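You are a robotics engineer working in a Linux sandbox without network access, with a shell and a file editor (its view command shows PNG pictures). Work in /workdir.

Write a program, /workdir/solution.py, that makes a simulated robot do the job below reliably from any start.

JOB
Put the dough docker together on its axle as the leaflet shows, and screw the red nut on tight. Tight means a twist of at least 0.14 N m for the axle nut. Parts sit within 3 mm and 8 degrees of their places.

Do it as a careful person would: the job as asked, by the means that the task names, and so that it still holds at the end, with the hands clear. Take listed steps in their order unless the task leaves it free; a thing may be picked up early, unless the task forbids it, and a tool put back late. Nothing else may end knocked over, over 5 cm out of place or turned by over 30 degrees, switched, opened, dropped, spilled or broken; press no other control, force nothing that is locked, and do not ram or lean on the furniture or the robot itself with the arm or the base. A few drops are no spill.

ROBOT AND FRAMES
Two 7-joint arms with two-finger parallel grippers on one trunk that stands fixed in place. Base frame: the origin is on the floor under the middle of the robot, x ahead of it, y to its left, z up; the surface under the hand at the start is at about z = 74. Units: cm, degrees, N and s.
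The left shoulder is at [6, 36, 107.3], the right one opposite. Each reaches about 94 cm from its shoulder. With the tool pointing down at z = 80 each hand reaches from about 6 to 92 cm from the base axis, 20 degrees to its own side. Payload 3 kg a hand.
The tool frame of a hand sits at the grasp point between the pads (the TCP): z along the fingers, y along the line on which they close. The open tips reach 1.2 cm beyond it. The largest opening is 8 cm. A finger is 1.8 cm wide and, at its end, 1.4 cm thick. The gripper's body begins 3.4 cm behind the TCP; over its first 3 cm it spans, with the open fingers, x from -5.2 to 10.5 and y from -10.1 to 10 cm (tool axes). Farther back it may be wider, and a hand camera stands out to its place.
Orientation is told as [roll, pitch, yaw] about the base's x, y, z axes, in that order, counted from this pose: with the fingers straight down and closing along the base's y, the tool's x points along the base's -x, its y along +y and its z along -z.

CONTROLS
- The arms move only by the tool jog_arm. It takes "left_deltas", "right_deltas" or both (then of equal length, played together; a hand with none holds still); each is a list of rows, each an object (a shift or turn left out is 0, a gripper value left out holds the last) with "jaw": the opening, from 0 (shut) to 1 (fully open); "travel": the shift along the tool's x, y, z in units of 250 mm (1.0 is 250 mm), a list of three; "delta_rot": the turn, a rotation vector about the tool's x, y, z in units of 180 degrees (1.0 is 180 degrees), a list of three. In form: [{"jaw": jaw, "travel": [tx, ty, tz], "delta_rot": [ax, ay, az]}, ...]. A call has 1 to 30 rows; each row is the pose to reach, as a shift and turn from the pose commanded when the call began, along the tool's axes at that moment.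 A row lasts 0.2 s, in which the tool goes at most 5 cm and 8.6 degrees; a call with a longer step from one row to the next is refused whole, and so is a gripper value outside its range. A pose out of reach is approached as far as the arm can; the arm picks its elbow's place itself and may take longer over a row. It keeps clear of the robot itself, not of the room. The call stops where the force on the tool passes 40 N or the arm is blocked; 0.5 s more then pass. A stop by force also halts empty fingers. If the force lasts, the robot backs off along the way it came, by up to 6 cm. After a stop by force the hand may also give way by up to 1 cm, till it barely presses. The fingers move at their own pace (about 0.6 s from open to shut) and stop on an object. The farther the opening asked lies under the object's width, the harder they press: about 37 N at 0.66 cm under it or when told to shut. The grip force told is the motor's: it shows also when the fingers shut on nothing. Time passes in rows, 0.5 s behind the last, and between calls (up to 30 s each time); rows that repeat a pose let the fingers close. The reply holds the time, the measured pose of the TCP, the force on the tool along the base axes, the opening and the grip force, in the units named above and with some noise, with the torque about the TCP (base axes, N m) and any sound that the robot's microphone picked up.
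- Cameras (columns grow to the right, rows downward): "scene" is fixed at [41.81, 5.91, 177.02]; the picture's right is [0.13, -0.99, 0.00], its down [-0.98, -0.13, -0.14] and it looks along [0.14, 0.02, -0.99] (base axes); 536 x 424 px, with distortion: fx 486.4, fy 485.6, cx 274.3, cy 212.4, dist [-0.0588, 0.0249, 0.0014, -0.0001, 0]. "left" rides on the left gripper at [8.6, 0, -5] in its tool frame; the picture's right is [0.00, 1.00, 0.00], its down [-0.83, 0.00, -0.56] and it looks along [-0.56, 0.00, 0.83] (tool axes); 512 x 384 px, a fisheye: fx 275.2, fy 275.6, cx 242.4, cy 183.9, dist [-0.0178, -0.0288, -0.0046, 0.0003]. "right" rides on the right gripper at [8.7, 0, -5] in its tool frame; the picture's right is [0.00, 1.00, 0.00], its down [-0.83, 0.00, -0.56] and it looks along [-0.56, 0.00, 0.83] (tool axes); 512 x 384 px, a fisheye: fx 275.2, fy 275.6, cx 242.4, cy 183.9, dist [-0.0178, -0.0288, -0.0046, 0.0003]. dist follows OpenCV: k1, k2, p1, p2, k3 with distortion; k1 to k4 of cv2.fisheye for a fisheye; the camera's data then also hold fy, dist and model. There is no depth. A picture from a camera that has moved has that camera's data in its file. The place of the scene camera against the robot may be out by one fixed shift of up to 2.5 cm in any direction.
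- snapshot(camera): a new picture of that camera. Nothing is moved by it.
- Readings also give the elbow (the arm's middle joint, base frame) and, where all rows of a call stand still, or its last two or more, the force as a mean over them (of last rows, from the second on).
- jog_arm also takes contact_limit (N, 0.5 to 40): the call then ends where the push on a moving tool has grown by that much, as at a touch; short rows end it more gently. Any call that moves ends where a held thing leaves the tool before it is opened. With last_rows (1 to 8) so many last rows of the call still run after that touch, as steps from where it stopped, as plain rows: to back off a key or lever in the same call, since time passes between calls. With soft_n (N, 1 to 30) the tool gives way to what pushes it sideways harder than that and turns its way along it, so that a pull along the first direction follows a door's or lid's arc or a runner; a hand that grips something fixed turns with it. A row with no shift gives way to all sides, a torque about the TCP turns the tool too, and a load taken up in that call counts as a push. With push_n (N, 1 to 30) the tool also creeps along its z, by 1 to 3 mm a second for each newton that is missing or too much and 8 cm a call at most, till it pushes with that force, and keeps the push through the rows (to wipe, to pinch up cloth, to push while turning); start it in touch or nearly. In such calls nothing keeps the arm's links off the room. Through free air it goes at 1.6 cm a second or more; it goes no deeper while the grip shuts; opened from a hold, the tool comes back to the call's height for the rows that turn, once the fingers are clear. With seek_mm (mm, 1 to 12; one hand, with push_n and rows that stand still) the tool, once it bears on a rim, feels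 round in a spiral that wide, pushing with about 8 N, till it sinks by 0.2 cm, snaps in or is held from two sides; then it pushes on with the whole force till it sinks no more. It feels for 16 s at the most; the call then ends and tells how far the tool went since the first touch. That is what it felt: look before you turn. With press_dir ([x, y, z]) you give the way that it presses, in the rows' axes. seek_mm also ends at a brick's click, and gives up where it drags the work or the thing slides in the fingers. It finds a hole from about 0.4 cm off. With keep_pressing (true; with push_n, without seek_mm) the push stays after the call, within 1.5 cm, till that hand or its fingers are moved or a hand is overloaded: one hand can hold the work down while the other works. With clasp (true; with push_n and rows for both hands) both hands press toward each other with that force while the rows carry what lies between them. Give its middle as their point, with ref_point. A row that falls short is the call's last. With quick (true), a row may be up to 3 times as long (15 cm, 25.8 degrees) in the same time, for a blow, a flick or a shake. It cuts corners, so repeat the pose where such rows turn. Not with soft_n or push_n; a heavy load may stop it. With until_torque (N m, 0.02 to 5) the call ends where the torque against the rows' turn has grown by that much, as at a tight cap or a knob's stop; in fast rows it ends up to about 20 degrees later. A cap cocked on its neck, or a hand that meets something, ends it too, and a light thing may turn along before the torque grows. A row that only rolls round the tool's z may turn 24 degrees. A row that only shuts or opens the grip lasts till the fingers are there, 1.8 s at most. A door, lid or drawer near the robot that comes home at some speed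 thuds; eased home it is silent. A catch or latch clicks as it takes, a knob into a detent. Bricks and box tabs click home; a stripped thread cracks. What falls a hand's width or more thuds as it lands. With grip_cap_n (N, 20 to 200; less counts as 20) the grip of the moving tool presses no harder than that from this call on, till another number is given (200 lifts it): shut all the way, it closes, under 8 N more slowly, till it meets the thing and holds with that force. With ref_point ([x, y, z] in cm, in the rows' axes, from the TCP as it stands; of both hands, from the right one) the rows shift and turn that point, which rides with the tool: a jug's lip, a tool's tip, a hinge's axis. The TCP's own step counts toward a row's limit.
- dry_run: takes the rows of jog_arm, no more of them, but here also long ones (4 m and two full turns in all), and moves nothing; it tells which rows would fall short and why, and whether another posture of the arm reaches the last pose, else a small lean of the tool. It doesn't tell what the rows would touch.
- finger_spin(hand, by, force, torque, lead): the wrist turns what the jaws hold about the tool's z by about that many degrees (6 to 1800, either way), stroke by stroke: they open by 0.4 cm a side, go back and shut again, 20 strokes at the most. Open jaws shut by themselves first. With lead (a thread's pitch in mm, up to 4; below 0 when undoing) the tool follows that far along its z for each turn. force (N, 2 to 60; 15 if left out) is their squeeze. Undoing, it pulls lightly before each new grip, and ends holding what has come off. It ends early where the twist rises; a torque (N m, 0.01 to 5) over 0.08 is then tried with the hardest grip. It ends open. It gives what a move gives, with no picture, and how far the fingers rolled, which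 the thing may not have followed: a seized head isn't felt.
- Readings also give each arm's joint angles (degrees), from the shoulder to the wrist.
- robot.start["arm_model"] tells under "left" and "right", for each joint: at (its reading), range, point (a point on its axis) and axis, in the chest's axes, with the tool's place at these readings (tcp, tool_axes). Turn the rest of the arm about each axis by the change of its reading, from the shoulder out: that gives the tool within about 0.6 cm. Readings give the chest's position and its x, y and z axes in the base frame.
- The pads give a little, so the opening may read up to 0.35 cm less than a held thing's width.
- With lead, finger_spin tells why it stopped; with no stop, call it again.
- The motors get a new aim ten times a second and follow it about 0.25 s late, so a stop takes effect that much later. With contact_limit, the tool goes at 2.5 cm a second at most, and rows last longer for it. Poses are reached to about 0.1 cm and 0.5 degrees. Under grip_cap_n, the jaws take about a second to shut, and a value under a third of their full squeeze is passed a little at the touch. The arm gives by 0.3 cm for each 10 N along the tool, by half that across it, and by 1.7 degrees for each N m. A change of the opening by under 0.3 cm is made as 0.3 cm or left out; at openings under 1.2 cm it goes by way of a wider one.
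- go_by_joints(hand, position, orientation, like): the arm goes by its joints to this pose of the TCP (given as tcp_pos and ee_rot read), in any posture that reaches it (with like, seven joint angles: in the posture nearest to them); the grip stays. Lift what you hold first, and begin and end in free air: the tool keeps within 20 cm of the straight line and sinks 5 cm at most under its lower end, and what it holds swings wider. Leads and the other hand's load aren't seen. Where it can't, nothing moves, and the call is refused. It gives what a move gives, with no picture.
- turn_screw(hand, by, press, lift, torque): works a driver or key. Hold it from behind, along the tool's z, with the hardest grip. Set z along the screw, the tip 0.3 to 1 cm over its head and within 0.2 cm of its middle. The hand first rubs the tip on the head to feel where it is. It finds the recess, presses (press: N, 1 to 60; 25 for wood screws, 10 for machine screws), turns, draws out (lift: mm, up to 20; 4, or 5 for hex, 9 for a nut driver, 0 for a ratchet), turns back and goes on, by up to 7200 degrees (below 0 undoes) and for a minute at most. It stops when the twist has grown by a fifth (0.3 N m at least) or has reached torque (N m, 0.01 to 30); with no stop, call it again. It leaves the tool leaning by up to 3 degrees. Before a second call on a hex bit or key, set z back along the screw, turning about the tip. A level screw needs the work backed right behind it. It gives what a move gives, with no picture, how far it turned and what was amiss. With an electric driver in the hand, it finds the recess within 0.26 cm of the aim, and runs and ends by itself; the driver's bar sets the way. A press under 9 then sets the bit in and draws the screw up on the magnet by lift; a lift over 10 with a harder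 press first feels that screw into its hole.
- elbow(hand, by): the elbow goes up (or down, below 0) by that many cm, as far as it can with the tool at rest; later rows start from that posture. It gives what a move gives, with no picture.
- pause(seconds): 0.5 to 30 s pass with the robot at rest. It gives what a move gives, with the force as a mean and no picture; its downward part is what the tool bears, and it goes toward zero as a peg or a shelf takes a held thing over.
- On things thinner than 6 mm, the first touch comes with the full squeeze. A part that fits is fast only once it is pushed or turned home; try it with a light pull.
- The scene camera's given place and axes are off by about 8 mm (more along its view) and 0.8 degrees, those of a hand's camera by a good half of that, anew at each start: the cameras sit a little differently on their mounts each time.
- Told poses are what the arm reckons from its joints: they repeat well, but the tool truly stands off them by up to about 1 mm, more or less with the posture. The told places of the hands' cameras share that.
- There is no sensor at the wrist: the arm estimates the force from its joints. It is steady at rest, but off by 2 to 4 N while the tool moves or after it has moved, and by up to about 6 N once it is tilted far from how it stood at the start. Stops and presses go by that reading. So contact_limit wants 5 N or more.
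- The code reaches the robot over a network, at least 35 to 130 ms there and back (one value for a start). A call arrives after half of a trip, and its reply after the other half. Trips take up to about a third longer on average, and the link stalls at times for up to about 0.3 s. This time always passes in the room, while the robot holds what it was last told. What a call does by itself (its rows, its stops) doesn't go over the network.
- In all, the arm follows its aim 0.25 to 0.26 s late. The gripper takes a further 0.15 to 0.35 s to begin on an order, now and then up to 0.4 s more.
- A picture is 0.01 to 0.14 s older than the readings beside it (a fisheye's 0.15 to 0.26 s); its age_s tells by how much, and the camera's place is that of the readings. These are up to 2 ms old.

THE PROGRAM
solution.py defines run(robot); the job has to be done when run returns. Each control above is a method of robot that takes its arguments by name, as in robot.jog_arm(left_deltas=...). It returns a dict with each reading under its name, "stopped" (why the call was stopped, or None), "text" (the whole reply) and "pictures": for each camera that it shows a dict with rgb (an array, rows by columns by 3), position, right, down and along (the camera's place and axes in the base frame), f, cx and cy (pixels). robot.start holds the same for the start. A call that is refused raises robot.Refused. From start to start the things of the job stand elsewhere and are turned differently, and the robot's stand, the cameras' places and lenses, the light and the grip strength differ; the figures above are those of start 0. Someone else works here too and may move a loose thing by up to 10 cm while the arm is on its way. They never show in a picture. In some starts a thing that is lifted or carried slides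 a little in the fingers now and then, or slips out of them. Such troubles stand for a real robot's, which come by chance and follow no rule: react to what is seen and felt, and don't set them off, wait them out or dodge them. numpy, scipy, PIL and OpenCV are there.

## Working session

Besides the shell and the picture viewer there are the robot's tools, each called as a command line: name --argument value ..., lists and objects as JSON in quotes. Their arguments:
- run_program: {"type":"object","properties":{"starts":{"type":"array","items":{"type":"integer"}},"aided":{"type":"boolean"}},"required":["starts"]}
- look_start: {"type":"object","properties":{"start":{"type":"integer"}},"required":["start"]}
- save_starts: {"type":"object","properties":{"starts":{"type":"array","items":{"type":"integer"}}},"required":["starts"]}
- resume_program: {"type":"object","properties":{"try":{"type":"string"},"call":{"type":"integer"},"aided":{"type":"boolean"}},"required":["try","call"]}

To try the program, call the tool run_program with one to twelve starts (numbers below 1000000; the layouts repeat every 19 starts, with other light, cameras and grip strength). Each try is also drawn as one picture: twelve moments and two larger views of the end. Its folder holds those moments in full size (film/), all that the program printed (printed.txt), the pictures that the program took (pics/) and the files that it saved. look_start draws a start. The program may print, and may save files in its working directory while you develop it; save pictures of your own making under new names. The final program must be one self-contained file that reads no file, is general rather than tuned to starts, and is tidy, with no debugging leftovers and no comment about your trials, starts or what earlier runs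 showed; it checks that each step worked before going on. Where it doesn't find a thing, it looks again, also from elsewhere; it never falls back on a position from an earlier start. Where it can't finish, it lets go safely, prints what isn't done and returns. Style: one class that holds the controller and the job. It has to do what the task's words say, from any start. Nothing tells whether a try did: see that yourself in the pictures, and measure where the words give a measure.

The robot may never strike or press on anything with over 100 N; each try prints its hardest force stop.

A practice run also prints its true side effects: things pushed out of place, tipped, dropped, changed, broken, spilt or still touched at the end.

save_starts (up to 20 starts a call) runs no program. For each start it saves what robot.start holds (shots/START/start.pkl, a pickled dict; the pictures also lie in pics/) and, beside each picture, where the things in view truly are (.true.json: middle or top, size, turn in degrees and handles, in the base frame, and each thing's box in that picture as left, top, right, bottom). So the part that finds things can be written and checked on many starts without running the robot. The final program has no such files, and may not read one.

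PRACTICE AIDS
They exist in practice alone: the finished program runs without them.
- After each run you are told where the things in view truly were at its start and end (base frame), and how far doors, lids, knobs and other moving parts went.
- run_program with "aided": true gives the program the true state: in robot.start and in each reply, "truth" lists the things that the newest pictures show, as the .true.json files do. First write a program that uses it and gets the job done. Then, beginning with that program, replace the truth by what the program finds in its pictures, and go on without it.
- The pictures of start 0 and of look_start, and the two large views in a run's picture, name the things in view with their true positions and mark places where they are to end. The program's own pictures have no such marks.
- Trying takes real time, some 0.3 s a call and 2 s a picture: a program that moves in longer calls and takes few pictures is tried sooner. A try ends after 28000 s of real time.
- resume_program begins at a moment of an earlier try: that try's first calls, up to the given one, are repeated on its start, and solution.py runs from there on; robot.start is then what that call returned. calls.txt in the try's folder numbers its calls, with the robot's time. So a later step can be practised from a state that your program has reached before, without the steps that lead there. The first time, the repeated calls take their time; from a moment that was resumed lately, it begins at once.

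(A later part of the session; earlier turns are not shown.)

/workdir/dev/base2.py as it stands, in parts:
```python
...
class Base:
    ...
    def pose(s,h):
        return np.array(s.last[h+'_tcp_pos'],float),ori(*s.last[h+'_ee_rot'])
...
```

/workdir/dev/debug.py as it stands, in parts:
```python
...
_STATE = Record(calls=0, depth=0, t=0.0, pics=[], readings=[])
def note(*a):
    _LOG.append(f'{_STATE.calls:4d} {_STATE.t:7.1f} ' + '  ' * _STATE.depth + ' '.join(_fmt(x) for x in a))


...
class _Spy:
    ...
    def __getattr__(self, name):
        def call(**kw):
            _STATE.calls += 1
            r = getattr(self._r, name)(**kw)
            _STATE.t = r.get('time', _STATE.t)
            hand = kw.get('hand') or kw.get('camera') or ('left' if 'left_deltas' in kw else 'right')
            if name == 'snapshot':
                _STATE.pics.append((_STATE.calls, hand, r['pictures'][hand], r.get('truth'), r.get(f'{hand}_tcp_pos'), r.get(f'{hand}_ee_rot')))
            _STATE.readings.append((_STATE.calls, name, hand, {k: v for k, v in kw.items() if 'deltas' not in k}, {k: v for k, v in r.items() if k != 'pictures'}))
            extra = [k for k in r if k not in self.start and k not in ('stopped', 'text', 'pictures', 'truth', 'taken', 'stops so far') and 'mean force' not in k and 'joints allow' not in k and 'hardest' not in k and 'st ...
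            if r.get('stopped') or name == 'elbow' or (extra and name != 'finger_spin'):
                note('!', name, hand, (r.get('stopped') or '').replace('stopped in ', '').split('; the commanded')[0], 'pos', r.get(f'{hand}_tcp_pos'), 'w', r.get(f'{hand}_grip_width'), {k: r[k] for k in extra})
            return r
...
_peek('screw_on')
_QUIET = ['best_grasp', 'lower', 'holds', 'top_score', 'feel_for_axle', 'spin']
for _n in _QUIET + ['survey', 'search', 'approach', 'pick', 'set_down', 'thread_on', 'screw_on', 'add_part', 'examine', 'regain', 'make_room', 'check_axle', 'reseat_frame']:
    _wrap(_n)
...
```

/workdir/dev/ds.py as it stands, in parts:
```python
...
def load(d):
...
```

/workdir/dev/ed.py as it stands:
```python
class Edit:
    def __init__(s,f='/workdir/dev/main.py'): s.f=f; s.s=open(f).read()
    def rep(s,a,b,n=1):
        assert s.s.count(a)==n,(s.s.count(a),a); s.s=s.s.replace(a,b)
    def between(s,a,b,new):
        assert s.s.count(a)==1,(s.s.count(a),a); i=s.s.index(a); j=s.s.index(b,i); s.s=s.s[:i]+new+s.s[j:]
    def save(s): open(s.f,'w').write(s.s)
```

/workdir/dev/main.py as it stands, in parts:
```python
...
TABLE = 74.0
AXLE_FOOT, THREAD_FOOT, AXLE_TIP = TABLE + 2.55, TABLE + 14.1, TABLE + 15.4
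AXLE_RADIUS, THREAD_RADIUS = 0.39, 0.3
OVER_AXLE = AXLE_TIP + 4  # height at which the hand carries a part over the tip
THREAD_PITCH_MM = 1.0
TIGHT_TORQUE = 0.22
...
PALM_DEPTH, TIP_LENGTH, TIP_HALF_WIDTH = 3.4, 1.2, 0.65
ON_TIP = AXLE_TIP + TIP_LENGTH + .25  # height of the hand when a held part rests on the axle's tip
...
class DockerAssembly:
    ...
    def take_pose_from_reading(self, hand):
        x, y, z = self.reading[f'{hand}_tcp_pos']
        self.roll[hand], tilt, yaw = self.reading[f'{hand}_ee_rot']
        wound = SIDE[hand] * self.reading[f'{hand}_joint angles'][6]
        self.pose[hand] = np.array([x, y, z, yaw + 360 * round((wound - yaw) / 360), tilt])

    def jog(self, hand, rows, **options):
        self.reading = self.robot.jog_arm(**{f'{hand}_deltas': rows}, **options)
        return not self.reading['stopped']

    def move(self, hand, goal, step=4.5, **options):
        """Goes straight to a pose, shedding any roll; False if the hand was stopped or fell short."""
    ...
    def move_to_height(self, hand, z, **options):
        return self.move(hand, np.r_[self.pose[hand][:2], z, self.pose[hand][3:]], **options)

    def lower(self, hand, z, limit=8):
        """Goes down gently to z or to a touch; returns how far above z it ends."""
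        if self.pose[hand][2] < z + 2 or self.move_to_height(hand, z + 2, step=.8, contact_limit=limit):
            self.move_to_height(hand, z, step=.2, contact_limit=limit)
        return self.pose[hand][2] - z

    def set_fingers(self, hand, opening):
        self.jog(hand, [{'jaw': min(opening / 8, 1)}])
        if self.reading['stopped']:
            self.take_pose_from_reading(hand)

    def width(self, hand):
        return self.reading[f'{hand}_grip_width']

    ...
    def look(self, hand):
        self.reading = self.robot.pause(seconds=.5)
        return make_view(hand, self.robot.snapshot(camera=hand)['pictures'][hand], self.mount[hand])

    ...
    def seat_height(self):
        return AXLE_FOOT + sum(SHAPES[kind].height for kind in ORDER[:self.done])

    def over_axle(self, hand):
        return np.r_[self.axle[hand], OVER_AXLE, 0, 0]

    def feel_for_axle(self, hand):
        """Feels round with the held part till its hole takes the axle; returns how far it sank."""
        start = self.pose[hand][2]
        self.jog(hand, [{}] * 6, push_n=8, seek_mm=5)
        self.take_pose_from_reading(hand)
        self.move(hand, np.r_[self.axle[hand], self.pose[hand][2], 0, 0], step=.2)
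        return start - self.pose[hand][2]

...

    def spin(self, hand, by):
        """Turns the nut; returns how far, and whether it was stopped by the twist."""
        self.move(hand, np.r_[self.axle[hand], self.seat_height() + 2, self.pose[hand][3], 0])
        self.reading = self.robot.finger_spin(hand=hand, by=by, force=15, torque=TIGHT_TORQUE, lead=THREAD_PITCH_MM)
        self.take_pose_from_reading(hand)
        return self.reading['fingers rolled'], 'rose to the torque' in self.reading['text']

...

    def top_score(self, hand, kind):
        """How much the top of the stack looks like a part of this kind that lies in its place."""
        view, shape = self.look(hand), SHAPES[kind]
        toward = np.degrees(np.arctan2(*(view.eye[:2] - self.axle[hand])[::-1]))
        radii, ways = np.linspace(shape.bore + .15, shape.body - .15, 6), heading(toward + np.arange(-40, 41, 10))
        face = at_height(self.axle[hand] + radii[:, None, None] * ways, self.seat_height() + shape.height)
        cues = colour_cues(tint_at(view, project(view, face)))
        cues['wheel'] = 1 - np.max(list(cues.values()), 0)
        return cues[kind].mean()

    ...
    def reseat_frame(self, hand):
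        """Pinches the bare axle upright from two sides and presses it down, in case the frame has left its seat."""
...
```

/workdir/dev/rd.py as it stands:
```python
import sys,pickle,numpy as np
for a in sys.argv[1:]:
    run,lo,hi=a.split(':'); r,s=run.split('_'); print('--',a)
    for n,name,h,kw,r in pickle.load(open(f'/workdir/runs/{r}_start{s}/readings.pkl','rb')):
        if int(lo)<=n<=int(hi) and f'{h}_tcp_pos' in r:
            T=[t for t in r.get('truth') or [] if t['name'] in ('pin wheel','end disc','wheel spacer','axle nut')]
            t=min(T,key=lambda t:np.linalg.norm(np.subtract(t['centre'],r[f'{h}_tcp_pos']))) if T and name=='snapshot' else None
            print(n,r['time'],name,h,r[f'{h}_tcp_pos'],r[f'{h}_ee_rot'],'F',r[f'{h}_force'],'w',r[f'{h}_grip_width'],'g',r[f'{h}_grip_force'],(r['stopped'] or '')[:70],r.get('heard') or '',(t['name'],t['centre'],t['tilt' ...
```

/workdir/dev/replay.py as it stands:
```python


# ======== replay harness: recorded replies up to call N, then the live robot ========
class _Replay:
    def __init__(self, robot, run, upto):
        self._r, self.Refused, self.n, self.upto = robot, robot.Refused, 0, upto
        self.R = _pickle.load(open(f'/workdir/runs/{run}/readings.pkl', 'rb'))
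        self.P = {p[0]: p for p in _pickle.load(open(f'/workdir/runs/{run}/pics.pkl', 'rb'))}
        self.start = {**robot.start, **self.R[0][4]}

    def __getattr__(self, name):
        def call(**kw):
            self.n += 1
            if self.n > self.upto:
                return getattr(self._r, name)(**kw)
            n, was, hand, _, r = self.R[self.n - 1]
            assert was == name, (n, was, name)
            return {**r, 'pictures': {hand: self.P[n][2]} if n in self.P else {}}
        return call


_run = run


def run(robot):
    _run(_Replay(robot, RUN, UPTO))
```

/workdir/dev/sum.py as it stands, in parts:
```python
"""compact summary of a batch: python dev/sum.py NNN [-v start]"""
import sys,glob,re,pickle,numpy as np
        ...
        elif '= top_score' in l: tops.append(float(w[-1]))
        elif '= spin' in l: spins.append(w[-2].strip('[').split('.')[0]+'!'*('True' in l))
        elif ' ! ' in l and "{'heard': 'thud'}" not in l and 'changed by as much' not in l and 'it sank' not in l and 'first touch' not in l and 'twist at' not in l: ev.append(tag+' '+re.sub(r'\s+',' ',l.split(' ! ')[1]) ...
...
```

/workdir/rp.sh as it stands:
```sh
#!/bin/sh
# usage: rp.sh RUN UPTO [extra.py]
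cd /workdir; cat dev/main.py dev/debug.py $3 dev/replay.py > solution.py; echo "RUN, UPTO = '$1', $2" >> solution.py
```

```bash
cd /workdir; ls runs/043_start319 runs/043_start319/film; python dev/rd.py 043_319:805:824 043_318:714:738 | cut -c1-170; python - <<'E'
import pickle
R=pickle.load(open('/workdir/runs/043_start319/readings.pkl','rb'))
print([r for r in R if r[0]==817][0][4]['text'][:1500])
E
grep "axle {" runs/043_start319/log.txt | cut -c1-200
```

```text
runs/043_start319:
calls.txt
film
film.png
log.txt
pics
pics.pkl
printed.txt
readings.pkl
solution.py

runs/043_start319/film:
00_0s.png
01_35s.png
02_85s.png
03_131s.png
04_198s.png
05_280s.png
06_437s.png
07_602s.png
08_742s.png
09_869s.png
10_1069s.png
11_1281s.png
-- 043_319:805:824
805 1077.2 jog_arm right [63.31, 11.0, 91.89] [0.1, 0.1, 0.3] F [0.2, 0.5, 0.6] w 2.69 g 24.3   
806 1079.7 jog_arm right [63.37, 11.0, 90.68] [0.2, 0.0, 0.3] F [1.2, -1.2, -1.0] w 2.69 g 25.1 stopped in row 10 (right hand): the force on the tool changed by as mu  
807 1097.0 jog_arm right [63.12, 10.85, 90.36] [0.6, -0.4, 0.5] F [1.9, 9.2, 6.6] w 2.69 g 25.0   
808 1097.9 jog_arm right [63.26, 10.87, 90.32] [0.1, 0.1, 0.4] F [1.0, 6.4, 7.0] w 2.67 g 25.4   
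809 1099.4 jog_arm right [63.31, 10.87, 90.28] [0.1, 0.1, 0.4] F [0.5, -0.6, -0.9] w 3.67 g 0.0   
810 1100.2 jog_arm right [63.35, 10.44, 89.55] [-0.3, 0.3, 0.4] F [-0.3, -0.5, 1.0] w 3.7 g 0.6   
811 1151.0 finger_spin right [63.38, 10.95, 89.56] [-0.1, 1.4, -0.3] F [0.8, -2.4, -0.3] w 4.16 g 0.1   
812 1151.9 jog_arm right [63.31, 11.06, 90.22] [-0.2, 0.0, -0.3] F [0.2, -0.3, -0.5] w 4.18 g 0.0   
813 1202.7 finger_spin right [63.18, 10.93, 90.07] [-0.9, 0.5, -1.0] F [1.7, -1.9, -1.3] w 4.18 g 0.1   
814 1203.4 jog_arm right [63.3, 10.99, 90.13] [0.0, 0.1, -1.0] F [0.1, -1.5, -1.3] w 4.18 g 0.1   
815 1254.0 finger_spin right [63.23, 11.2, 90.03] [0.1, 0.8, -1.1] F [1.8, -1.3, -0.2] w 4.18 g 0.0   
816 1254.7 jog_arm right [63.32, 10.9, 90.14] [0.1, -0.1, -1.1] F [0.1, 0.7, -2.0] w 4.2 g 0.8   
817 1267.2 finger_spin right [63.36, 10.89, 90.17] [0.3, 0.1, -10.9] F [0.7, -0.6, -1.0] w 4.18 g 0.1 the twist at the wrist rose to the torque asked for  
818 1267.9 jog_arm right [63.36, 10.89, 90.16] [0.3, 0.1, -10.9] F [0.8, -0.6, -1.0] w 4.18 g 0.0   
819 1268.7 jog_arm right [63.3, 10.95, 93.4] [0.0, 0.0, -10.9] F [0.7, -1.9, -0.6] w 4.18 g 0.1   
820 1269.5 jog_arm right [63.32, 10.92, 94.78] [0.0, 0.0, -10.9] F [0.8, -0.2, -0.9] w 4.18 g 0.1   
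821 1270.4 jog_arm right [63.27, 10.9, 94.92] [0.0, 0.0, 0.0] F [0.9, -1.1, -0.4] w 4.18 g 0.0   
822 1271.2 jog_arm right [63.25, 10.94, 93.39] [0.0, 0.0, -0.2] F [1.3, -0.4, 1.3] w 4.18 g 0.1   
823 1272.2 pause right [63.25, 10.94, 93.4] [0.0, 0.0, -0.2] F [1.1, -0.2, 0.7] w 4.18 g 0.0   
-- 043_318:714:738
714 1000.0 jog_arm left [68.3, 6.03, 90.39] [-0.1, 0.1, -0.3] F [1.2, 0.6, 1.0] w 2.71 g 27.3 stopped in row 10 (left hand): the force on the tool changed by as muc  
715 1007.0 jog_arm left [67.96, 6.26, 90.39] [-0.6, -0.7, 0.6] F [1.5, 0.5, -0.6] w 2.71 g 27.1 stopped in row 6 (left hand): it sank and bears again, or is held from  
716 1008.2 jog_arm left [68.25, 6.05, 90.35] [0.0, -0.1, -0.1] F [-0.1, 1.7, -0.8] w 2.71 g 26.8   
717 1009.4 jog_arm left [68.26, 6.02, 90.36] [0.1, -0.1, -0.1] F [-0.6, 0.8, -1.0] w 3.72 g 0.1   
718 1010.2 jog_arm left [68.26, 6.02, 90.13] [0.1, -0.1, 0.0] F [-0.3, 1.1, -0.7] w 3.72 g 0.1   
719 1052.1 finger_spin left [68.31, 6.06, 89.9] [-0.3, -0.4, 179.7] F [2.2, 1.7, 1.2] w 4.24 g 0.1   
720 1052.9 jog_arm left [68.28, 6.05, 90.17] [0.1, -0.1, 179.7] F [1.1, 2.6, 0.3] w 4.24 g 0.1   
721 1103.5 finger_spin left [68.27, 6.02, 89.96] [0.0, 0.3, 179.5] F [0.7, 2.1, 0.5] w 4.22 g 0.1   
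722 1104.2 jog_arm left [68.26, 6.02, 90.14] [0.3, -0.1, 179.5] F [-0.5, 0.9, 0.4] w 4.22 g 0.2   
723 1154.9 finger_spin left [68.33, 6.05, 89.95] [-0.4, 0.1, 179.7] F [0.0, 2.0, -0.3] w 4.24 g 0.1   
724 1155.7 jog_arm left [68.3, 6.03, 90.11] [-0.1, -0.3, 179.7] F [1.3, 1.4, 0.2] w 4.24 g 0.1   
725 1168.2 finger_spin left [68.31, 6.03, 90.12] [-0.1, -0.3, 165.6] F [0.7, 2.5, 0.0] w 4.28 g 0.0 the twist at the wrist rose to the torque asked for  
726 1169.0 jog_arm left [68.31, 6.03, 90.11] [-0.1, -0.3, 165.6] F [0.7, 2.4, 0.0] w 4.28 g 0.0   
727 1169.8 jog_arm left [68.39, 6.12, 93.35] [0.0, -0.3, 165.7] F [0.6, 3.0, 0.2] w 4.28 g 0.1   
728 1170.6 jog_arm left [68.34, 6.06, 94.86] [0.0, -0.3, 165.7] F [0.4, 2.6, 0.4] w 4.28 g 0.1   
729 1171.4 jog_arm left [65.54, 7.45, 94.82] [0.3, 0.0, 165.6] F [0.2, 2.3, 0.1] w 4.28 g 0.1   
730 1173.2 go_by_joints left [65.43, 7.36, 94.89] [0.1, 0.1, 165.6] F [-0.6, 1.4, -0.2] w 4.28 g 0.0   
731 1174.0 jog_arm left [65.43, 7.39, 94.91] [0.0, 0.1, 165.6] F [-0.4, 1.6, -0.3] w 4.28 g 0.1   
732 1179.8 jog_arm left [65.46, 7.38, 94.91] [0.0, 0.0, 0.3] F [1.4, 1.1, -0.7] w 4.28 g 0.0   
733 1181.3 go_by_joints left [65.5, 7.39, 94.95] [0.0, 0.1, 0.1] F [1.5, 2.2, 2.2] w 4.28 g 0.1   
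734 1182.1 jog_arm left [65.5, 7.37, 94.9] [0.0, 0.2, 0.1] F [1.5, 2.7, 2.2] w 4.28 g 0.1   
735 1182.9 jog_arm left [68.21, 6.0, 94.89] [0.1, 0.2, 0.1] F [0.8, 0.4, 0.6] w 4.28 g 0.2   
736 1183.7 jog_arm left [68.28, 5.99, 93.38] [0.0, 0.1, 0.1] F [1.2, -0.2, 1.7] w 4.28 g 0.0   
737 1184.8 pause right [52.98, -35.05, 112.02] [0.0, -0.1, 0.2] F [0.8, -1.6, -0.8] w 6.22 g 0.0   
time: 1267.2
left_tcp_pos: [53.12, 35.01, 112.11]
left_ee_rot: [0.1, -0.1, -0.2]
left_force: [-2.8, -0.4, 2.0]
left_mean force: [-2.75, -0.23, 1.91]
left_wrist_torque: [0.1, -0.59, 0.04]
left_grip_width: 4.79
left_grip_force: 0.0
left_joint angles: [7.4, -15.3, -5.7, 127.8, -1.7, 67.3, 2.3]
left_elbow: [5.72, 36.9, 139.9]
right_tcp_pos: [63.36, 10.89, 90.17]
right_ee_rot: [0.3, 0.1, -10.9]
right_force: [0.7, -0.6, -1.0]
right_mean force: [0.65, -0.52, -1.17]
right_wrist_torque: [0.12, 0.27, -0.03]
right_grip_width: 4.18
right_grip_force: 0.1
right_joint angles: [37.8, 45.0, 2.0, 76.5, -1.3, 58.3, 50.8]
right_elbow: [28.11, -18.51, 123.81]
chest position: [-0.02, 0.01, 107.29]
chest axes: [[1.0, 0.0, 0.0], [0.0, 1.0, 0.0], [0.0, 0.0, 1.0]]
fingers rolled: 2.0
strokes: 2
stopped: the twist at the wrist rose to the torque asked for
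 131   174.8 axle {'left': array([63.36, 10.95]), 'right': array([63.29, 10.95])} mount {'left': array([ 0.49,  0.71, -0.22, -0.01, -0.  , -0.  ]), 'right': array([-0.4 ,  0.15,  0.01,  0.01,  0.01, -
```

```bash
cd /workdir; python - <<'E'
import pickle,glob,re,numpy as np
np.set_printoptions(precision=2,suppress=True,linewidth=200)
R=pickle.load(open('/workdir/runs/043_start319/readings.pkl','rb'))
for n in (807,808,809,810):
    r=[r for r in R if r[0]==n][0]; print(n,r[3],[l for l in r[4]['text'].split('\n') if not l.startswith(('left','chest'))])
for d in sorted(glob.glob('/workdir/runs/0[234]*_start*')):
    try: R=pickle.load(open(d+'/readings.pkl','rb')); log=open(d+'/log.txt').read()
    except Exception: continue
    l=[x for x in log.split('\n') if ' axle {' in x and ' mount ' in x]
    if not l: continue
    ax=eval(l[0].split(' axle ')[1].split(' mount ')[0],{'array':np.array})
    out=[]
    for i,r in enumerate(R):
        if r[1]=='finger_spin':
            h=r[2]; out.append(np.array(R[i-1][4][f'{h}_tcp_pos'])-[*ax[h],90.1])
    if out and np.abs(out).max()>.2: print(d[14:],np.array(out)[np.abs(out).max(1)>.2].tolist().__repr__()[:0],[(i,o.round(2).tolist()) for i,o in enumerate(out) if abs(o).max()>.2][:3])
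E
```

```text
807 {'push_n': 8, 'seek_mm': 5} ['time: 1097.0', 'right_tcp_pos: [63.12, 10.85, 90.36]', 'right_ee_rot: [0.6, -0.4, 0.5]', 'right_force: [1.9, 9.2, 6.6]', 'right_mean force: [-0.18, 0.91, 7.1]', 'right_wrist_torque: [0.15, 0.19, 0.01]', 'right_grip_width: 2.69', 'right_grip_force: 25.0', 'right_joint angles: [38.4, 44.0, 1.2, 78.1, -0.7, 57.3, 39.1]', 'right_elbow: [27.68, -18.59, 124.31]', "right joints allow a turn about the tool's z of: [90.0, -270.0]", 'the right tool went since the first touch: [-0.24, -0.19, 0.06]']
808 {} ['time: 1097.9', 'right_tcp_pos: [63.26, 10.87, 90.32]', 'right_ee_rot: [0.1, 0.1, 0.4]', 'right_force: [1.0, 6.4, 7.0]', 'right_wrist_torque: [0.18, 0.12, 0.0]', 'right_grip_width: 2.67', 'right_grip_force: 25.4', 'right_joint angles: [38.4, 44.8, 1.1, 76.6, -0.7, 58.7, 39.3]', 'right_elbow: [27.89, -18.4, 123.91]', "right joints allow a turn about the tool's z of: [90.0, -270.0]"]
809 {} ['time: 1099.4', 'right_tcp_pos: [63.31, 10.87, 90.28]', 'right_ee_rot: [0.1, 0.1, 0.4]', 'right_force: [0.5, -0.6, -0.9]', 'right_mean force: [0.56, -0.39, -0.9]', 'right_wrist_torque: [-0.01, 0.2, -0.04]', 'right_grip_width: 3.67', 'right_grip_force: 0.0', 'right_joint angles: [38.4, 44.9, 1.1, 76.4, -0.8, 58.7, 39.2]', 'right_elbow: [27.89, -18.4, 123.91]', "right joints allow a turn about the tool's z of: [90.0, -270.0]"]
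810 {} ['time: 1100.2', 'right_tcp_pos: [63.35, 10.44, 89.55]', 'right_ee_rot: [-0.3, 0.3, 0.4]', 'right_force: [-0.3, -0.5, 1.0]', 'right_wrist_torque: [0.23, 0.05, 0.0]', 'right_grip_width: 3.7', 'right_grip_force: 0.6', 'right_joint angles: [38.3, 45.2, 1.0, 76.9, -0.9, 58.4, 39.1]', 'right_elbow: [28.09, -18.4, 123.7]', "right joints allow a turn about the tool's z of: [90.0, -270.0]"]
021_start100  [(0, [-0.12, -0.03, -0.42])]
021_start102  [(0, [-0.07, -0.08, -0.38])]
021_start106  [(0, [-0.06, 0.03, -0.37])]
021_start107  [(0, [0.04, -0.29, -0.25])]
021_start109  [(0, [-0.1, 0.14, -0.45])]
021_start113  [(0, [-0.05, -0.15, -0.24])]
021_start99  [(0, [-0.09, -0.26, -0.42])]
024_start102  [(0, [0.14, -0.48, -0.45])]
024_start107  [(0, [-0.05, 0.21, -0.43])]
024_start108  [(0, [-0.02, -0.27, -0.42])]
024_start111  [(0, [-0.18, -0.23, -0.43])]
024_start95  [(0, [-0.09, -0.02, -0.4])]
025_start197  [(0, [-0.07, -0.13, -0.4])]
025_start201  [(0, [-0.14, -0.33, -0.35])]
025_start202  [(0, [-0.28, -0.26, -0.46])]
025_start203  [(0, [-0.13, -0.04, -0.53])]
025_start205  [(0, [0.11, -0.41, -0.4])]
025_start207  [(0, [-0.22, -0.27, -0.37])]
025_start208  [(0, [-0.04, -0.15, -0.22])]
027_start100  [(0, [-0.03, 0.18, -0.55])]
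027_start108  [(0, [0.02, -0.55, -0.42])]
027_start197  [(0, [-0.02, -0.25, -0.26])]
027_start203  [(0, [-0.06, -0.01, -0.29])]
027_start219  [(0, [-0.02, -0.13, -0.29])]
027_start96  [(0, [0.09, -0.24, -0.41])]
028_start104  [(0, [-0.11, -0.13, -0.38])]
028_start109  [(0, [-0.09, -0.24, -0.48])]
028_start111  [(0, [0.17, -0.51, -0.4])]
028_start95  [(0, [-0.04, 0.0, -0.34])]
028_start99  [(0, [0.17, 0.01, -0.34])]
029_start110  [(0, [-0.16, 0.13, -0.48])]
029_start113  [(0, [-0.19, -0.09, -0.35])]
029_start97  [(0, [-0.07, 0.07, -0.37])]
032_start300  [(0, [-0.02, -0.17, -0.46])]
032_start301  [(0, [-0.32, -0.24, -0.39])]
032_start303  [(0, [-0.12, -0.02, -0.44])]
032_start304  [(0, [-0.19, -0.4, -0.32])]
032_start305  [(0, [-0.27, -0.32, -0.41])]
032_start306  [(0, [0.15, -0.51, -0.44])]
032_start309  [(0, [-0.14, 0.06, -0.45])]
037_start302  [(0, [-0.11, -0.31, -0.43])]
039_start300  [(0, [-0.08, -0.37, -0.52])]
039_start306  [(0, [1.0, 1.01, -0.03]), (1, [0.26, 0.86, -0.41]), (2, [0.27, 0.75, -0.48])]
042_start301  [(0, [-0.14, -0.06, -0.39])]
042_start304  [(0, [-0.06, -0.15, -0.3])]
042_start308  [(0, [-0.05, -0.12, -0.33])]
043_start310  [(0, [0.08, -0.2, -0.37])]
043_start311  [(0, [0.0, -0.32, -0.2])]
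043_start312  [(0, [-0.13, 0.11, -0.28])]
043_start313  [(0, [-0.01, -0.02, -0.38])]
043_start314  [(0, [-0.05, -0.1, -0.48])]
043_start315  [(0, [-0.08, 0.18, -0.31])]
043_start316  [(0, [0.0, 0.18, -0.34])]
043_start317  [(0, [0.01, -0.3, -0.19])]
043_start319  [(0, [0.06, -0.51, -0.55])]
043_start320  [(0, [-0.07, 0.09, -0.43])]
043_start321  [(0, [-0.19, -0.05, -0.45])]
```

```bash
cd /workdir; cat > dev/x11.py <<'E'


# ======== offset after a seek ========
class Probe(DockerAssembly):
    def p(self, label):
        r = self.reading
        print(label, r['right_tcp_pos'], r['right_force'], r['right_grip_width'], r['stopped'])
    def run(self):
        h = 'right'; self.axle[h] = np.array([63.29, 10.95]); self.done = 11
        goal = np.array([63.29, 10.95, 90.1, 0, 0])
        self.p('start')
        self.feel_for_axle(h); self.p('felt')
        self.reading = self.robot.pause(seconds=1); self.p('pause')
        self.set_fingers(h, 3.65); self.p('opened')
        self.reading = self.robot.pause(seconds=1); self.p('pause')
        self.move(h, goal); self.p('moved')
        self.reading = self.robot.pause(seconds=1); self.p('pause')
        self.jog(h, [{}] * 3); self.p('still')
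        self.take_pose_from_reading(h); self.move(h, goal); self.p('moved again')
        self.reading = self.robot.pause(seconds=1); self.p('pause')
DockerAssembly = Probe
E
cat dev/main.py dev/debug.py dev/x11.py > solution.py
```

```text
(no output)
```

resume_program --try "runs/043_start319" --call 806 --aided true

```text
start 319: the program ran to its end; ended at 1108 s after 10 calls; force stops 0; side effects: none; picture: runs/044_start319/film.png
truly, at the start (base frame, cm): end disc middle [74.3, -3.0, 74.4], turned -42.0 degrees; pin wheel middle [70.1, 13.1, 74.6], turned 126.0 degrees; wheel spacer middle [56.7, 21.5, 74.5], turned 39.0 degrees; pin wheel middle [65.4, 44.4, 74.6], turned 5.0 degrees; wheel spacer middle [45.5, -11.7, 74.5], turned 96.0 degrees; pin wheel middle [36.7, 20.0, 74.6], turned 173.0 degrees; wheel spacer middle [53.6, 2.4, 74.5], turned 89.0 degrees; pin wheel middle [58.4, 32.4, 74.6], turned -96.0 degrees; wheel spacer middle [71.5, 6.0, 74.5], turned 35.0 degrees; pin wheel middle [71.1, 25.3, 74.6], turned -102.0 degrees; end disc middle [51.4, 19.6, 74.4], turned -15.0 degrees; axle nut middle [45.5, -4.9, 74.9], turned 166.0 degrees; docker frame middle [63.3, 3.7, 82.8], turned -90.0 degrees; crank nut middle [70.3, -26.0, 74.9], turned -90.0 degrees; crank washer middle [62.3, -26.5, 74.2], turned -90.0 degrees; stone casing middle [63.8, -33.5, 76.6], turned -90.0 degrees
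truly, at the end (base frame, cm): end disc middle [63.3, 11.0, 87.7], turned -73.0 degrees; pin wheel middle [63.4, 11.0, 78.0], turned 174.0 degrees; wheel spacer middle [63.3, 11.0, 79.1], turned 68.0 degrees; pin wheel middle [63.4, 11.0, 82.3], turned -135.0 degrees; wheel spacer middle [63.3, 11.0, 81.2], turned 56.0 degrees; pin wheel middle [63.3, 11.0, 86.7], turned -135.0 degrees; wheel spacer middle [63.3, 11.0, 85.6], turned 169.0 degrees; pin wheel middle [63.4, 11.0, 80.2], turned -79.0 degrees; wheel spacer middle [63.3, 11.0, 83.4], turned 93.0 degrees; pin wheel middle [63.3, 11.0, 84.5], turned -105.0 degrees; end disc middle [63.4, 11.0, 77.0], turned 4.0 degrees; axle nut middle [63.3, 10.9, 89.7], turned 113.0 degrees; docker frame middle [63.3, 3.6, 82.8], turned -90.0 degrees; dough docker leaflet middle [90.7, -2.1, 87.3], turned -85.0 degrees; crank nut middle [70.3, -26.0, 74.9], turned -90.0 degrees; crank washer middle [62.3, -26.5, 74.2], turned -90.0 degrees
start [63.36, 10.98, 90.66] [1.2, -1.2, -1.0] 2.69 stopped in row 10 (right hand): the force on the tool changed by as much as was asked; the commanded pose now lies on the row's line, as far along as the tool got
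felt [63.25, 10.86, 90.34] [1.5, 7.0, 6.9] 2.69 None
pause [63.25, 10.88, 90.31] [1.7, 7.4, 6.7] 2.67 None
opened [63.3, 10.88, 90.29] [1.2, 0.1, -0.2] 3.67 None
pause [63.3, 10.89, 90.31] [1.2, 0.1, -0.1] 3.67 None
moved [63.31, 10.49, 89.5] [0.0, 1.6, 2.2] 3.7 None
pause [63.32, 10.48, 89.48] [0.0, 1.5, 2.1] 3.7 None
still [63.32, 10.48, 89.48] [0.1, 1.3, 2.0] 3.7 None
moved again [63.32, 10.9, 90.03] [1.0, -1.4, -0.8] 3.67 None
pause [63.31, 10.91, 90.11] [0.2, -1.2, -2.3] 3.67 None
```

```bash
cd /workdir; cat > dev/x11.py <<'E'


# ======== which spin unseats the frame ========
class Probe(DockerAssembly):
    def p(self, label):
        T = self.robot.snapshot(camera='right')['truth']
        print(label, self.reading['right_tcp_pos'], [(t['name'][:6], t['centre'], t['tilt']) for t in T if t['name'] in ('axle nut', 'docker frame')])
    def run(self):
        h = 'right'; self.axle[h] = np.array([63.29, 10.95]); self.done = 11
        self.feel_for_axle(h); self.set_fingers(h, 3.65); self.p('opened')
        for k in range(5):
            r = self.spin(h, 720); self.p(f'spin {r}')
            if r[1] and r[0] < 60: break
        self.set_fingers(h, 4.2); self.move_to_height(h, OVER_AXLE); self.p('up')
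        self.set_fingers(h, 0); self.move(h, self.over_axle(h))
        print('touch', self.lower(h, 90.5, 6)); self.p('pressed')
        self.move_to_height(h, OVER_AXLE); self.p('up')
DockerAssembly = Probe
E
cat dev/main.py dev/debug.py dev/x11.py > solution.py
```

```text
(no output)
```

resume_program --try "runs/043_start319" --call 806 --aided true

```text
start 319: the program ran to its end; ended at 1275 s after 26 calls; force stops 0; side effects: none; picture: runs/045_start319/film.png
truly, at the start (base frame, cm): end disc middle [74.3, -3.0, 74.4], turned -42.0 degrees; pin wheel middle [70.1, 13.1, 74.6], turned 126.0 degrees; wheel spacer middle [56.7, 21.5, 74.5], turned 39.0 degrees; pin wheel middle [65.4, 44.4, 74.6], turned 5.0 degrees; wheel spacer middle [45.5, -11.7, 74.5], turned 96.0 degrees; pin wheel middle [36.7, 20.0, 74.6], turned 173.0 degrees; wheel spacer middle [53.6, 2.4, 74.5], turned 89.0 degrees; pin wheel middle [58.4, 32.4, 74.6], turned -96.0 degrees; wheel spacer middle [71.5, 6.0, 74.5], turned 35.0 degrees; pin wheel middle [71.1, 25.3, 74.6], turned -102.0 degrees; end disc middle [51.4, 19.6, 74.4], turned -15.0 degrees; axle nut middle [45.5, -4.9, 74.9], turned 166.0 degrees; docker frame middle [63.3, 3.7, 82.8], turned -90.0 degrees; crank nut middle [70.3, -26.0, 74.9], turned -90.0 degrees; crank washer middle [62.3, -26.5, 74.2], turned -90.0 degrees; stone casing middle [63.8, -33.5, 76.6], turned -90.0 degrees
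truly, at the end (base frame, cm): end disc middle [63.3, 11.0, 87.7], turned -75.0 degrees; pin wheel middle [63.3, 11.0, 78.0], turned 174.0 degrees; pin wheel middle [63.3, 11.0, 82.3], turned -135.0 degrees; pin wheel middle [63.3, 11.0, 86.7], turned -135.0 degrees; wheel spacer middle [63.3, 11.0, 85.6], turned 169.0 degrees; pin wheel middle [63.3, 11.0, 80.2], turned -78.0 degrees; pin wheel middle [63.3, 11.0, 84.5], turned -104.0 degrees; end disc middle [63.3, 11.0, 77.0], turned 5.0 degrees; axle nut middle [63.3, 11.0, 89.1], turned 109.0 degrees; docker frame middle [63.3, 3.6, 82.8], turned -90.0 degrees; dough docker leaflet middle [90.7, -2.1, 87.3], turned -85.0 degrees; crank nut middle [70.3, -26.0, 74.9], turned -90.0 degrees; crank washer middle [62.3, -26.5, 74.2], turned -90.0 degrees; stone spring middle [55.3, -26.5, 74.8], turned -90.0 degrees; crank grip middle [77.8, -27.5, 75.9], turned -90.0 degrees
opened [63.3, 10.86, 90.3] [('axle n', [63.3, 11.0, 89.7], 0), ('docker', [63.3, 3.6, 82.8], 0)]
spin (720.0, False) [63.47, 11.0, 89.48] [('axle n', [63.3, 11.0, 89.6], 0), ('docker', [63.3, 3.6, 82.8], 0)]
spin (720.0, False) [63.33, 10.98, 90.04] [('axle n', [63.3, 11.0, 89.4], 0), ('docker', [63.3, 3.6, 82.8], 0)]
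spin (720.0, False) [63.38, 10.93, 90.0] [('axle n', [63.3, 11.0, 89.2], 0), ('docker', [63.3, 3.6, 82.8], 0)]
spin (2.0, True) [63.25, 10.98, 90.13] [('axle n', [63.3, 11.0, 89.1], 0), ('docker', [63.3, 3.6, 82.8], 0)]
up [63.28, 10.97, 93.35] [('axle n', [63.3, 11.0, 89.1], 0), ('docker', [63.3, 3.6, 82.8], 0)]
touch 0.7000000000000028
pressed [63.34, 10.96, 91.2] [('axle n', [63.3, 11.0, 89.1], 0), ('docker', [63.3, 3.6, 82.8], 0)]
up [63.32, 10.92, 93.35] [('axle n', [63.3, 11.0, 89.1], 0), ('docker', [63.3, 3.6, 82.8], 0)]
```

```bash
cd /workdir; python - <<'E'
import sys; sys.path.insert(0,'dev')
from ed import Edit
e=Edit()
src=open('dev/main.py').read()
a=src.index('    def spin('); b=src.index('    def top_score(')
e.rep(src[a:b],'''    def spin(self, hand):
        """Turns the nut by up to two turns; True if the twist rose to the full torque almost at once."""
        for _ in range(2):  # a push leaves the arm's aim off its reading, which only the first move shows
            self.move(hand, np.r_[self.axle[hand], self.seat_height() + 2, self.pose[hand][3], 0])
        self.reading = self.robot.finger_spin(hand=hand, by=720, force=15, torque=TIGHT_TORQUE, lead=THREAD_PITCH_MM)
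        self.take_pose_from_reading(hand)
        return 'rose to the torque' in self.reading['text'] and self.reading['fingers rolled'] < 60

    def tighten(self, hand):
        self.set_fingers(hand, 5)
        for _ in range(8):
            tight = self.spin(hand)
            if tight or self.width(hand) < 1:
                break
        self.set_fingers(hand, 5)
        return tight

    def nut_is_down(self, hand):
        """Feels the height of the nut's top with shut fingers."""
        self.move_to_height(hand, OVER_AXLE)
        self.set_fingers(hand, 0)
        proud = self.lower(hand, NUT_TOP + TIP_LENGTH, 6)
        self.move_to_height(hand, OVER_AXLE)
        return proud < .2

    def screw_on(self, hand):
        """Sets the held nut on the axle and turns it till it is tight; False if it did not take the thread."""
        self.lower(hand, ON_TIP - 1, 6)
        if self.feel_for_axle(hand) < .25 and self.pose[hand][2] > ON_TIP - .35:
            return False
        for _ in range(3):
            if not self.tighten(hand):
                return False
            if self.nut_is_down(hand):
                return True
            self.reseat_frame(hand)
        raise RuntimeError('the nut is tight but stands too high')

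''')
e.rep("AXLE_FOOT, THREAD_FOOT, AXLE_TIP = TABLE + 2.55, TABLE + 14.1, TABLE + 15.4","AXLE_FOOT, THREAD_FOOT, AXLE_TIP, NUT_TOP = TABLE + 2.55, TABLE + 14.1, TABLE + 15.4, TABLE + 16.0")
e.save()
s=open('dev/debug.py').read()
s=s.replace("            if r.get('stopped') or name == 'elbow'","            if name == 'finger_spin':\n                note('= rolled', r.get('fingers rolled'), 'rose' in r['text'])\n            if r.get('stopped') or name == 'elbow'").replace("'feel_for_axle', 'spin']","'feel_for_axle']").replace("'reseat_frame']","'reseat_frame', 'nut_is_down']")
open('dev/debug.py','w').write(s)
s=open('dev/sum.py').read()
s=s.replace("elif '= spin' in l: spins.append(w[-2].strip('[').split('.')[0]+'!'*('True' in l))","elif '= rolled' in l: spins.append(w[-2].split('.')[0]+'!'*('True' in l))\n        elif '= lower' in l and ' 91.20 ' in l: spins.append('proud '+w[-1])\n        elif '> reseat' in l: ev.append(f'{tag} RESEAT')")
open('dev/sum.py','w').write(s)
E
cat > dev/x11.py <<'E'


# ======== staged perch at the end ========
class Probe(DockerAssembly):
    n = 0
    def p(self, label):
        self.look('right'); T = _STATE.readings[-1][4]['truth']
        print(label, self.reading['right_tcp_pos'], [(t['name'][:6], t['centre'], t['tilt']) for t in T if t['name'] in ('axle nut', 'docker frame')])
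    def perch(self, h, dy):
        self.set_fingers(h, 0); self.move_to_height(h, 90.9)
        self.move(h, self.pose[h] + [0, dy, 0, 0, 0], step=.3)
        self.lower(h, 90.1, 5); self.set_fingers(h, 5); self.move(h, np.r_[self.axle[h], self.pose[h][2:]]); self.p('perched')
    def tighten(self, h):
        r = super().tighten(h); self.p(f'tightened {r}')
        self.n += 1
        if self.n == 1: self.perch(h, .45)
        return r
    def nut_is_down(self, h):
        r = super().nut_is_down(h); self.p(f'down {r}'); return r
    def screw_on(self, h):
        r = super().screw_on(h)
        for dy in (-.5, .7, .3):
            self.set_fingers(h, 5); self.move(h, np.r_[self.axle[h], 90.1, self.pose[h][3], 0]); self.perch(h, dy)
            if not self.nut_is_down(h):
                self.reseat_frame(h); self.tighten(h); self.nut_is_down(h)
        return r
DockerAssembly = Probe
E
./rp.sh 043_start319 806 dev/x11.py
```

```text
(no output)
```

resume_program --try "runs/043_start319" --call 806 --aided true

```text
start 319: the program ran to its end; ended at 1513 s after 169 calls; force stops 0; side effects: none; picture: runs/046_start319/film.png
truly, at the start (base frame, cm): end disc middle [74.3, -3.0, 74.4], turned -42.0 degrees; pin wheel middle [70.1, 13.1, 74.6], turned 126.0 degrees; wheel spacer middle [56.7, 21.5, 74.5], turned 39.0 degrees; pin wheel middle [65.4, 44.4, 74.6], turned 5.0 degrees; wheel spacer middle [45.5, -11.7, 74.5], turned 96.0 degrees; pin wheel middle [36.7, 20.0, 74.6], turned 173.0 degrees; wheel spacer middle [53.6, 2.4, 74.5], turned 89.0 degrees; pin wheel middle [58.4, 32.4, 74.6], turned -96.0 degrees; wheel spacer middle [71.5, 6.0, 74.5], turned 35.0 degrees; pin wheel middle [71.1, 25.3, 74.6], turned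 -102.0 degrees; end disc middle [51.4, 19.6, 74.4], turned -15.0 degrees; axle nut middle [45.5, -4.9, 74.9], turned 166.0 degrees; docker frame middle [63.3, 3.7, 82.8], turned -90.0 degrees; crank nut middle [70.3, -26.0, 74.9], turned -90.0 degrees; crank washer middle [62.3, -26.5, 74.2], turned -90.0 degrees; stone casing middle [63.8, -33.5, 76.6], turned -90.0 degrees
truly, at the end (base frame, cm): end disc middle [63.3, 11.0, 88.0], turned -76.0 degrees; pin wheel middle [63.3, 11.2, 78.3], turned 174.0 degrees; pin wheel middle [63.3, 11.1, 82.7], turned -135.0 degrees; pin wheel middle [63.3, 11.0, 87.0], turned -136.0 degrees; wheel spacer middle [63.3, 11.0, 85.9], turned 169.0 degrees; pin wheel middle [63.3, 11.1, 80.5], turned -79.0 degrees; wheel spacer middle [63.3, 11.1, 83.7], turned 93.0 degrees; pin wheel middle [63.3, 11.0, 84.8], turned -105.0 degrees; end disc middle [63.3, 11.2, 77.3], turned 5.0 degrees; axle nut middle [63.2, 10.9, 89.5], turned 104.0 degrees; stone casing middle [63.8, -33.5, 76.6], turned -90.0 degrees; bed stone middle [55.3, -33.5, 74.8], turned -90.0 degrees; stone spring middle [55.3, -26.5, 74.8], turned -90.0 degrees; cork pad middle [55.3, -41.5, 74.4], turned -90.0 degrees; runner stone middle [63.3, -42.2, 75.0], turned -90.0 degrees; crank washer middle [62.3, -26.5, 74.2], turned -90.0 degrees
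tightened True [63.35, 10.96, 90.16] [('axle n', [63.3, 11.0, 89.1], 0), ('docker', [63.3, 3.6, 82.8], 0)]
perched [63.3, 10.92, 90.47] [('axle n', [63.3, 11.3, 89.5], 1), ('docker', [63.3, 4.1, 82.9], 1)]
down False [63.3, 10.94, 93.37] [('axle n', [63.3, 11.3, 89.5], 1), ('docker', [63.3, 4.1, 82.9], 1)]
tightened True [63.33, 10.88, 90.1] [('axle n', [63.2, 10.9, 89.5], 1), ('docker', [63.3, 3.7, 82.9], 1)]
down False [63.34, 10.87, 93.12] [('axle n', [63.2, 10.9, 89.5], 1), ('docker', [63.3, 3.7, 82.9], 1)]
tightened True [63.34, 10.92, 90.16] [('axle n', [63.3, 10.9, 89.5], 1), ('docker', [63.3, 3.7, 82.9], 1)]
down False [63.36, 10.84, 93.32] [('axle n', [63.3, 10.9, 89.5], 1), ('docker', [63.3, 3.7, 82.9], 1)]
Stopped: the nut is tight but stands too high. Not done: nut.
```

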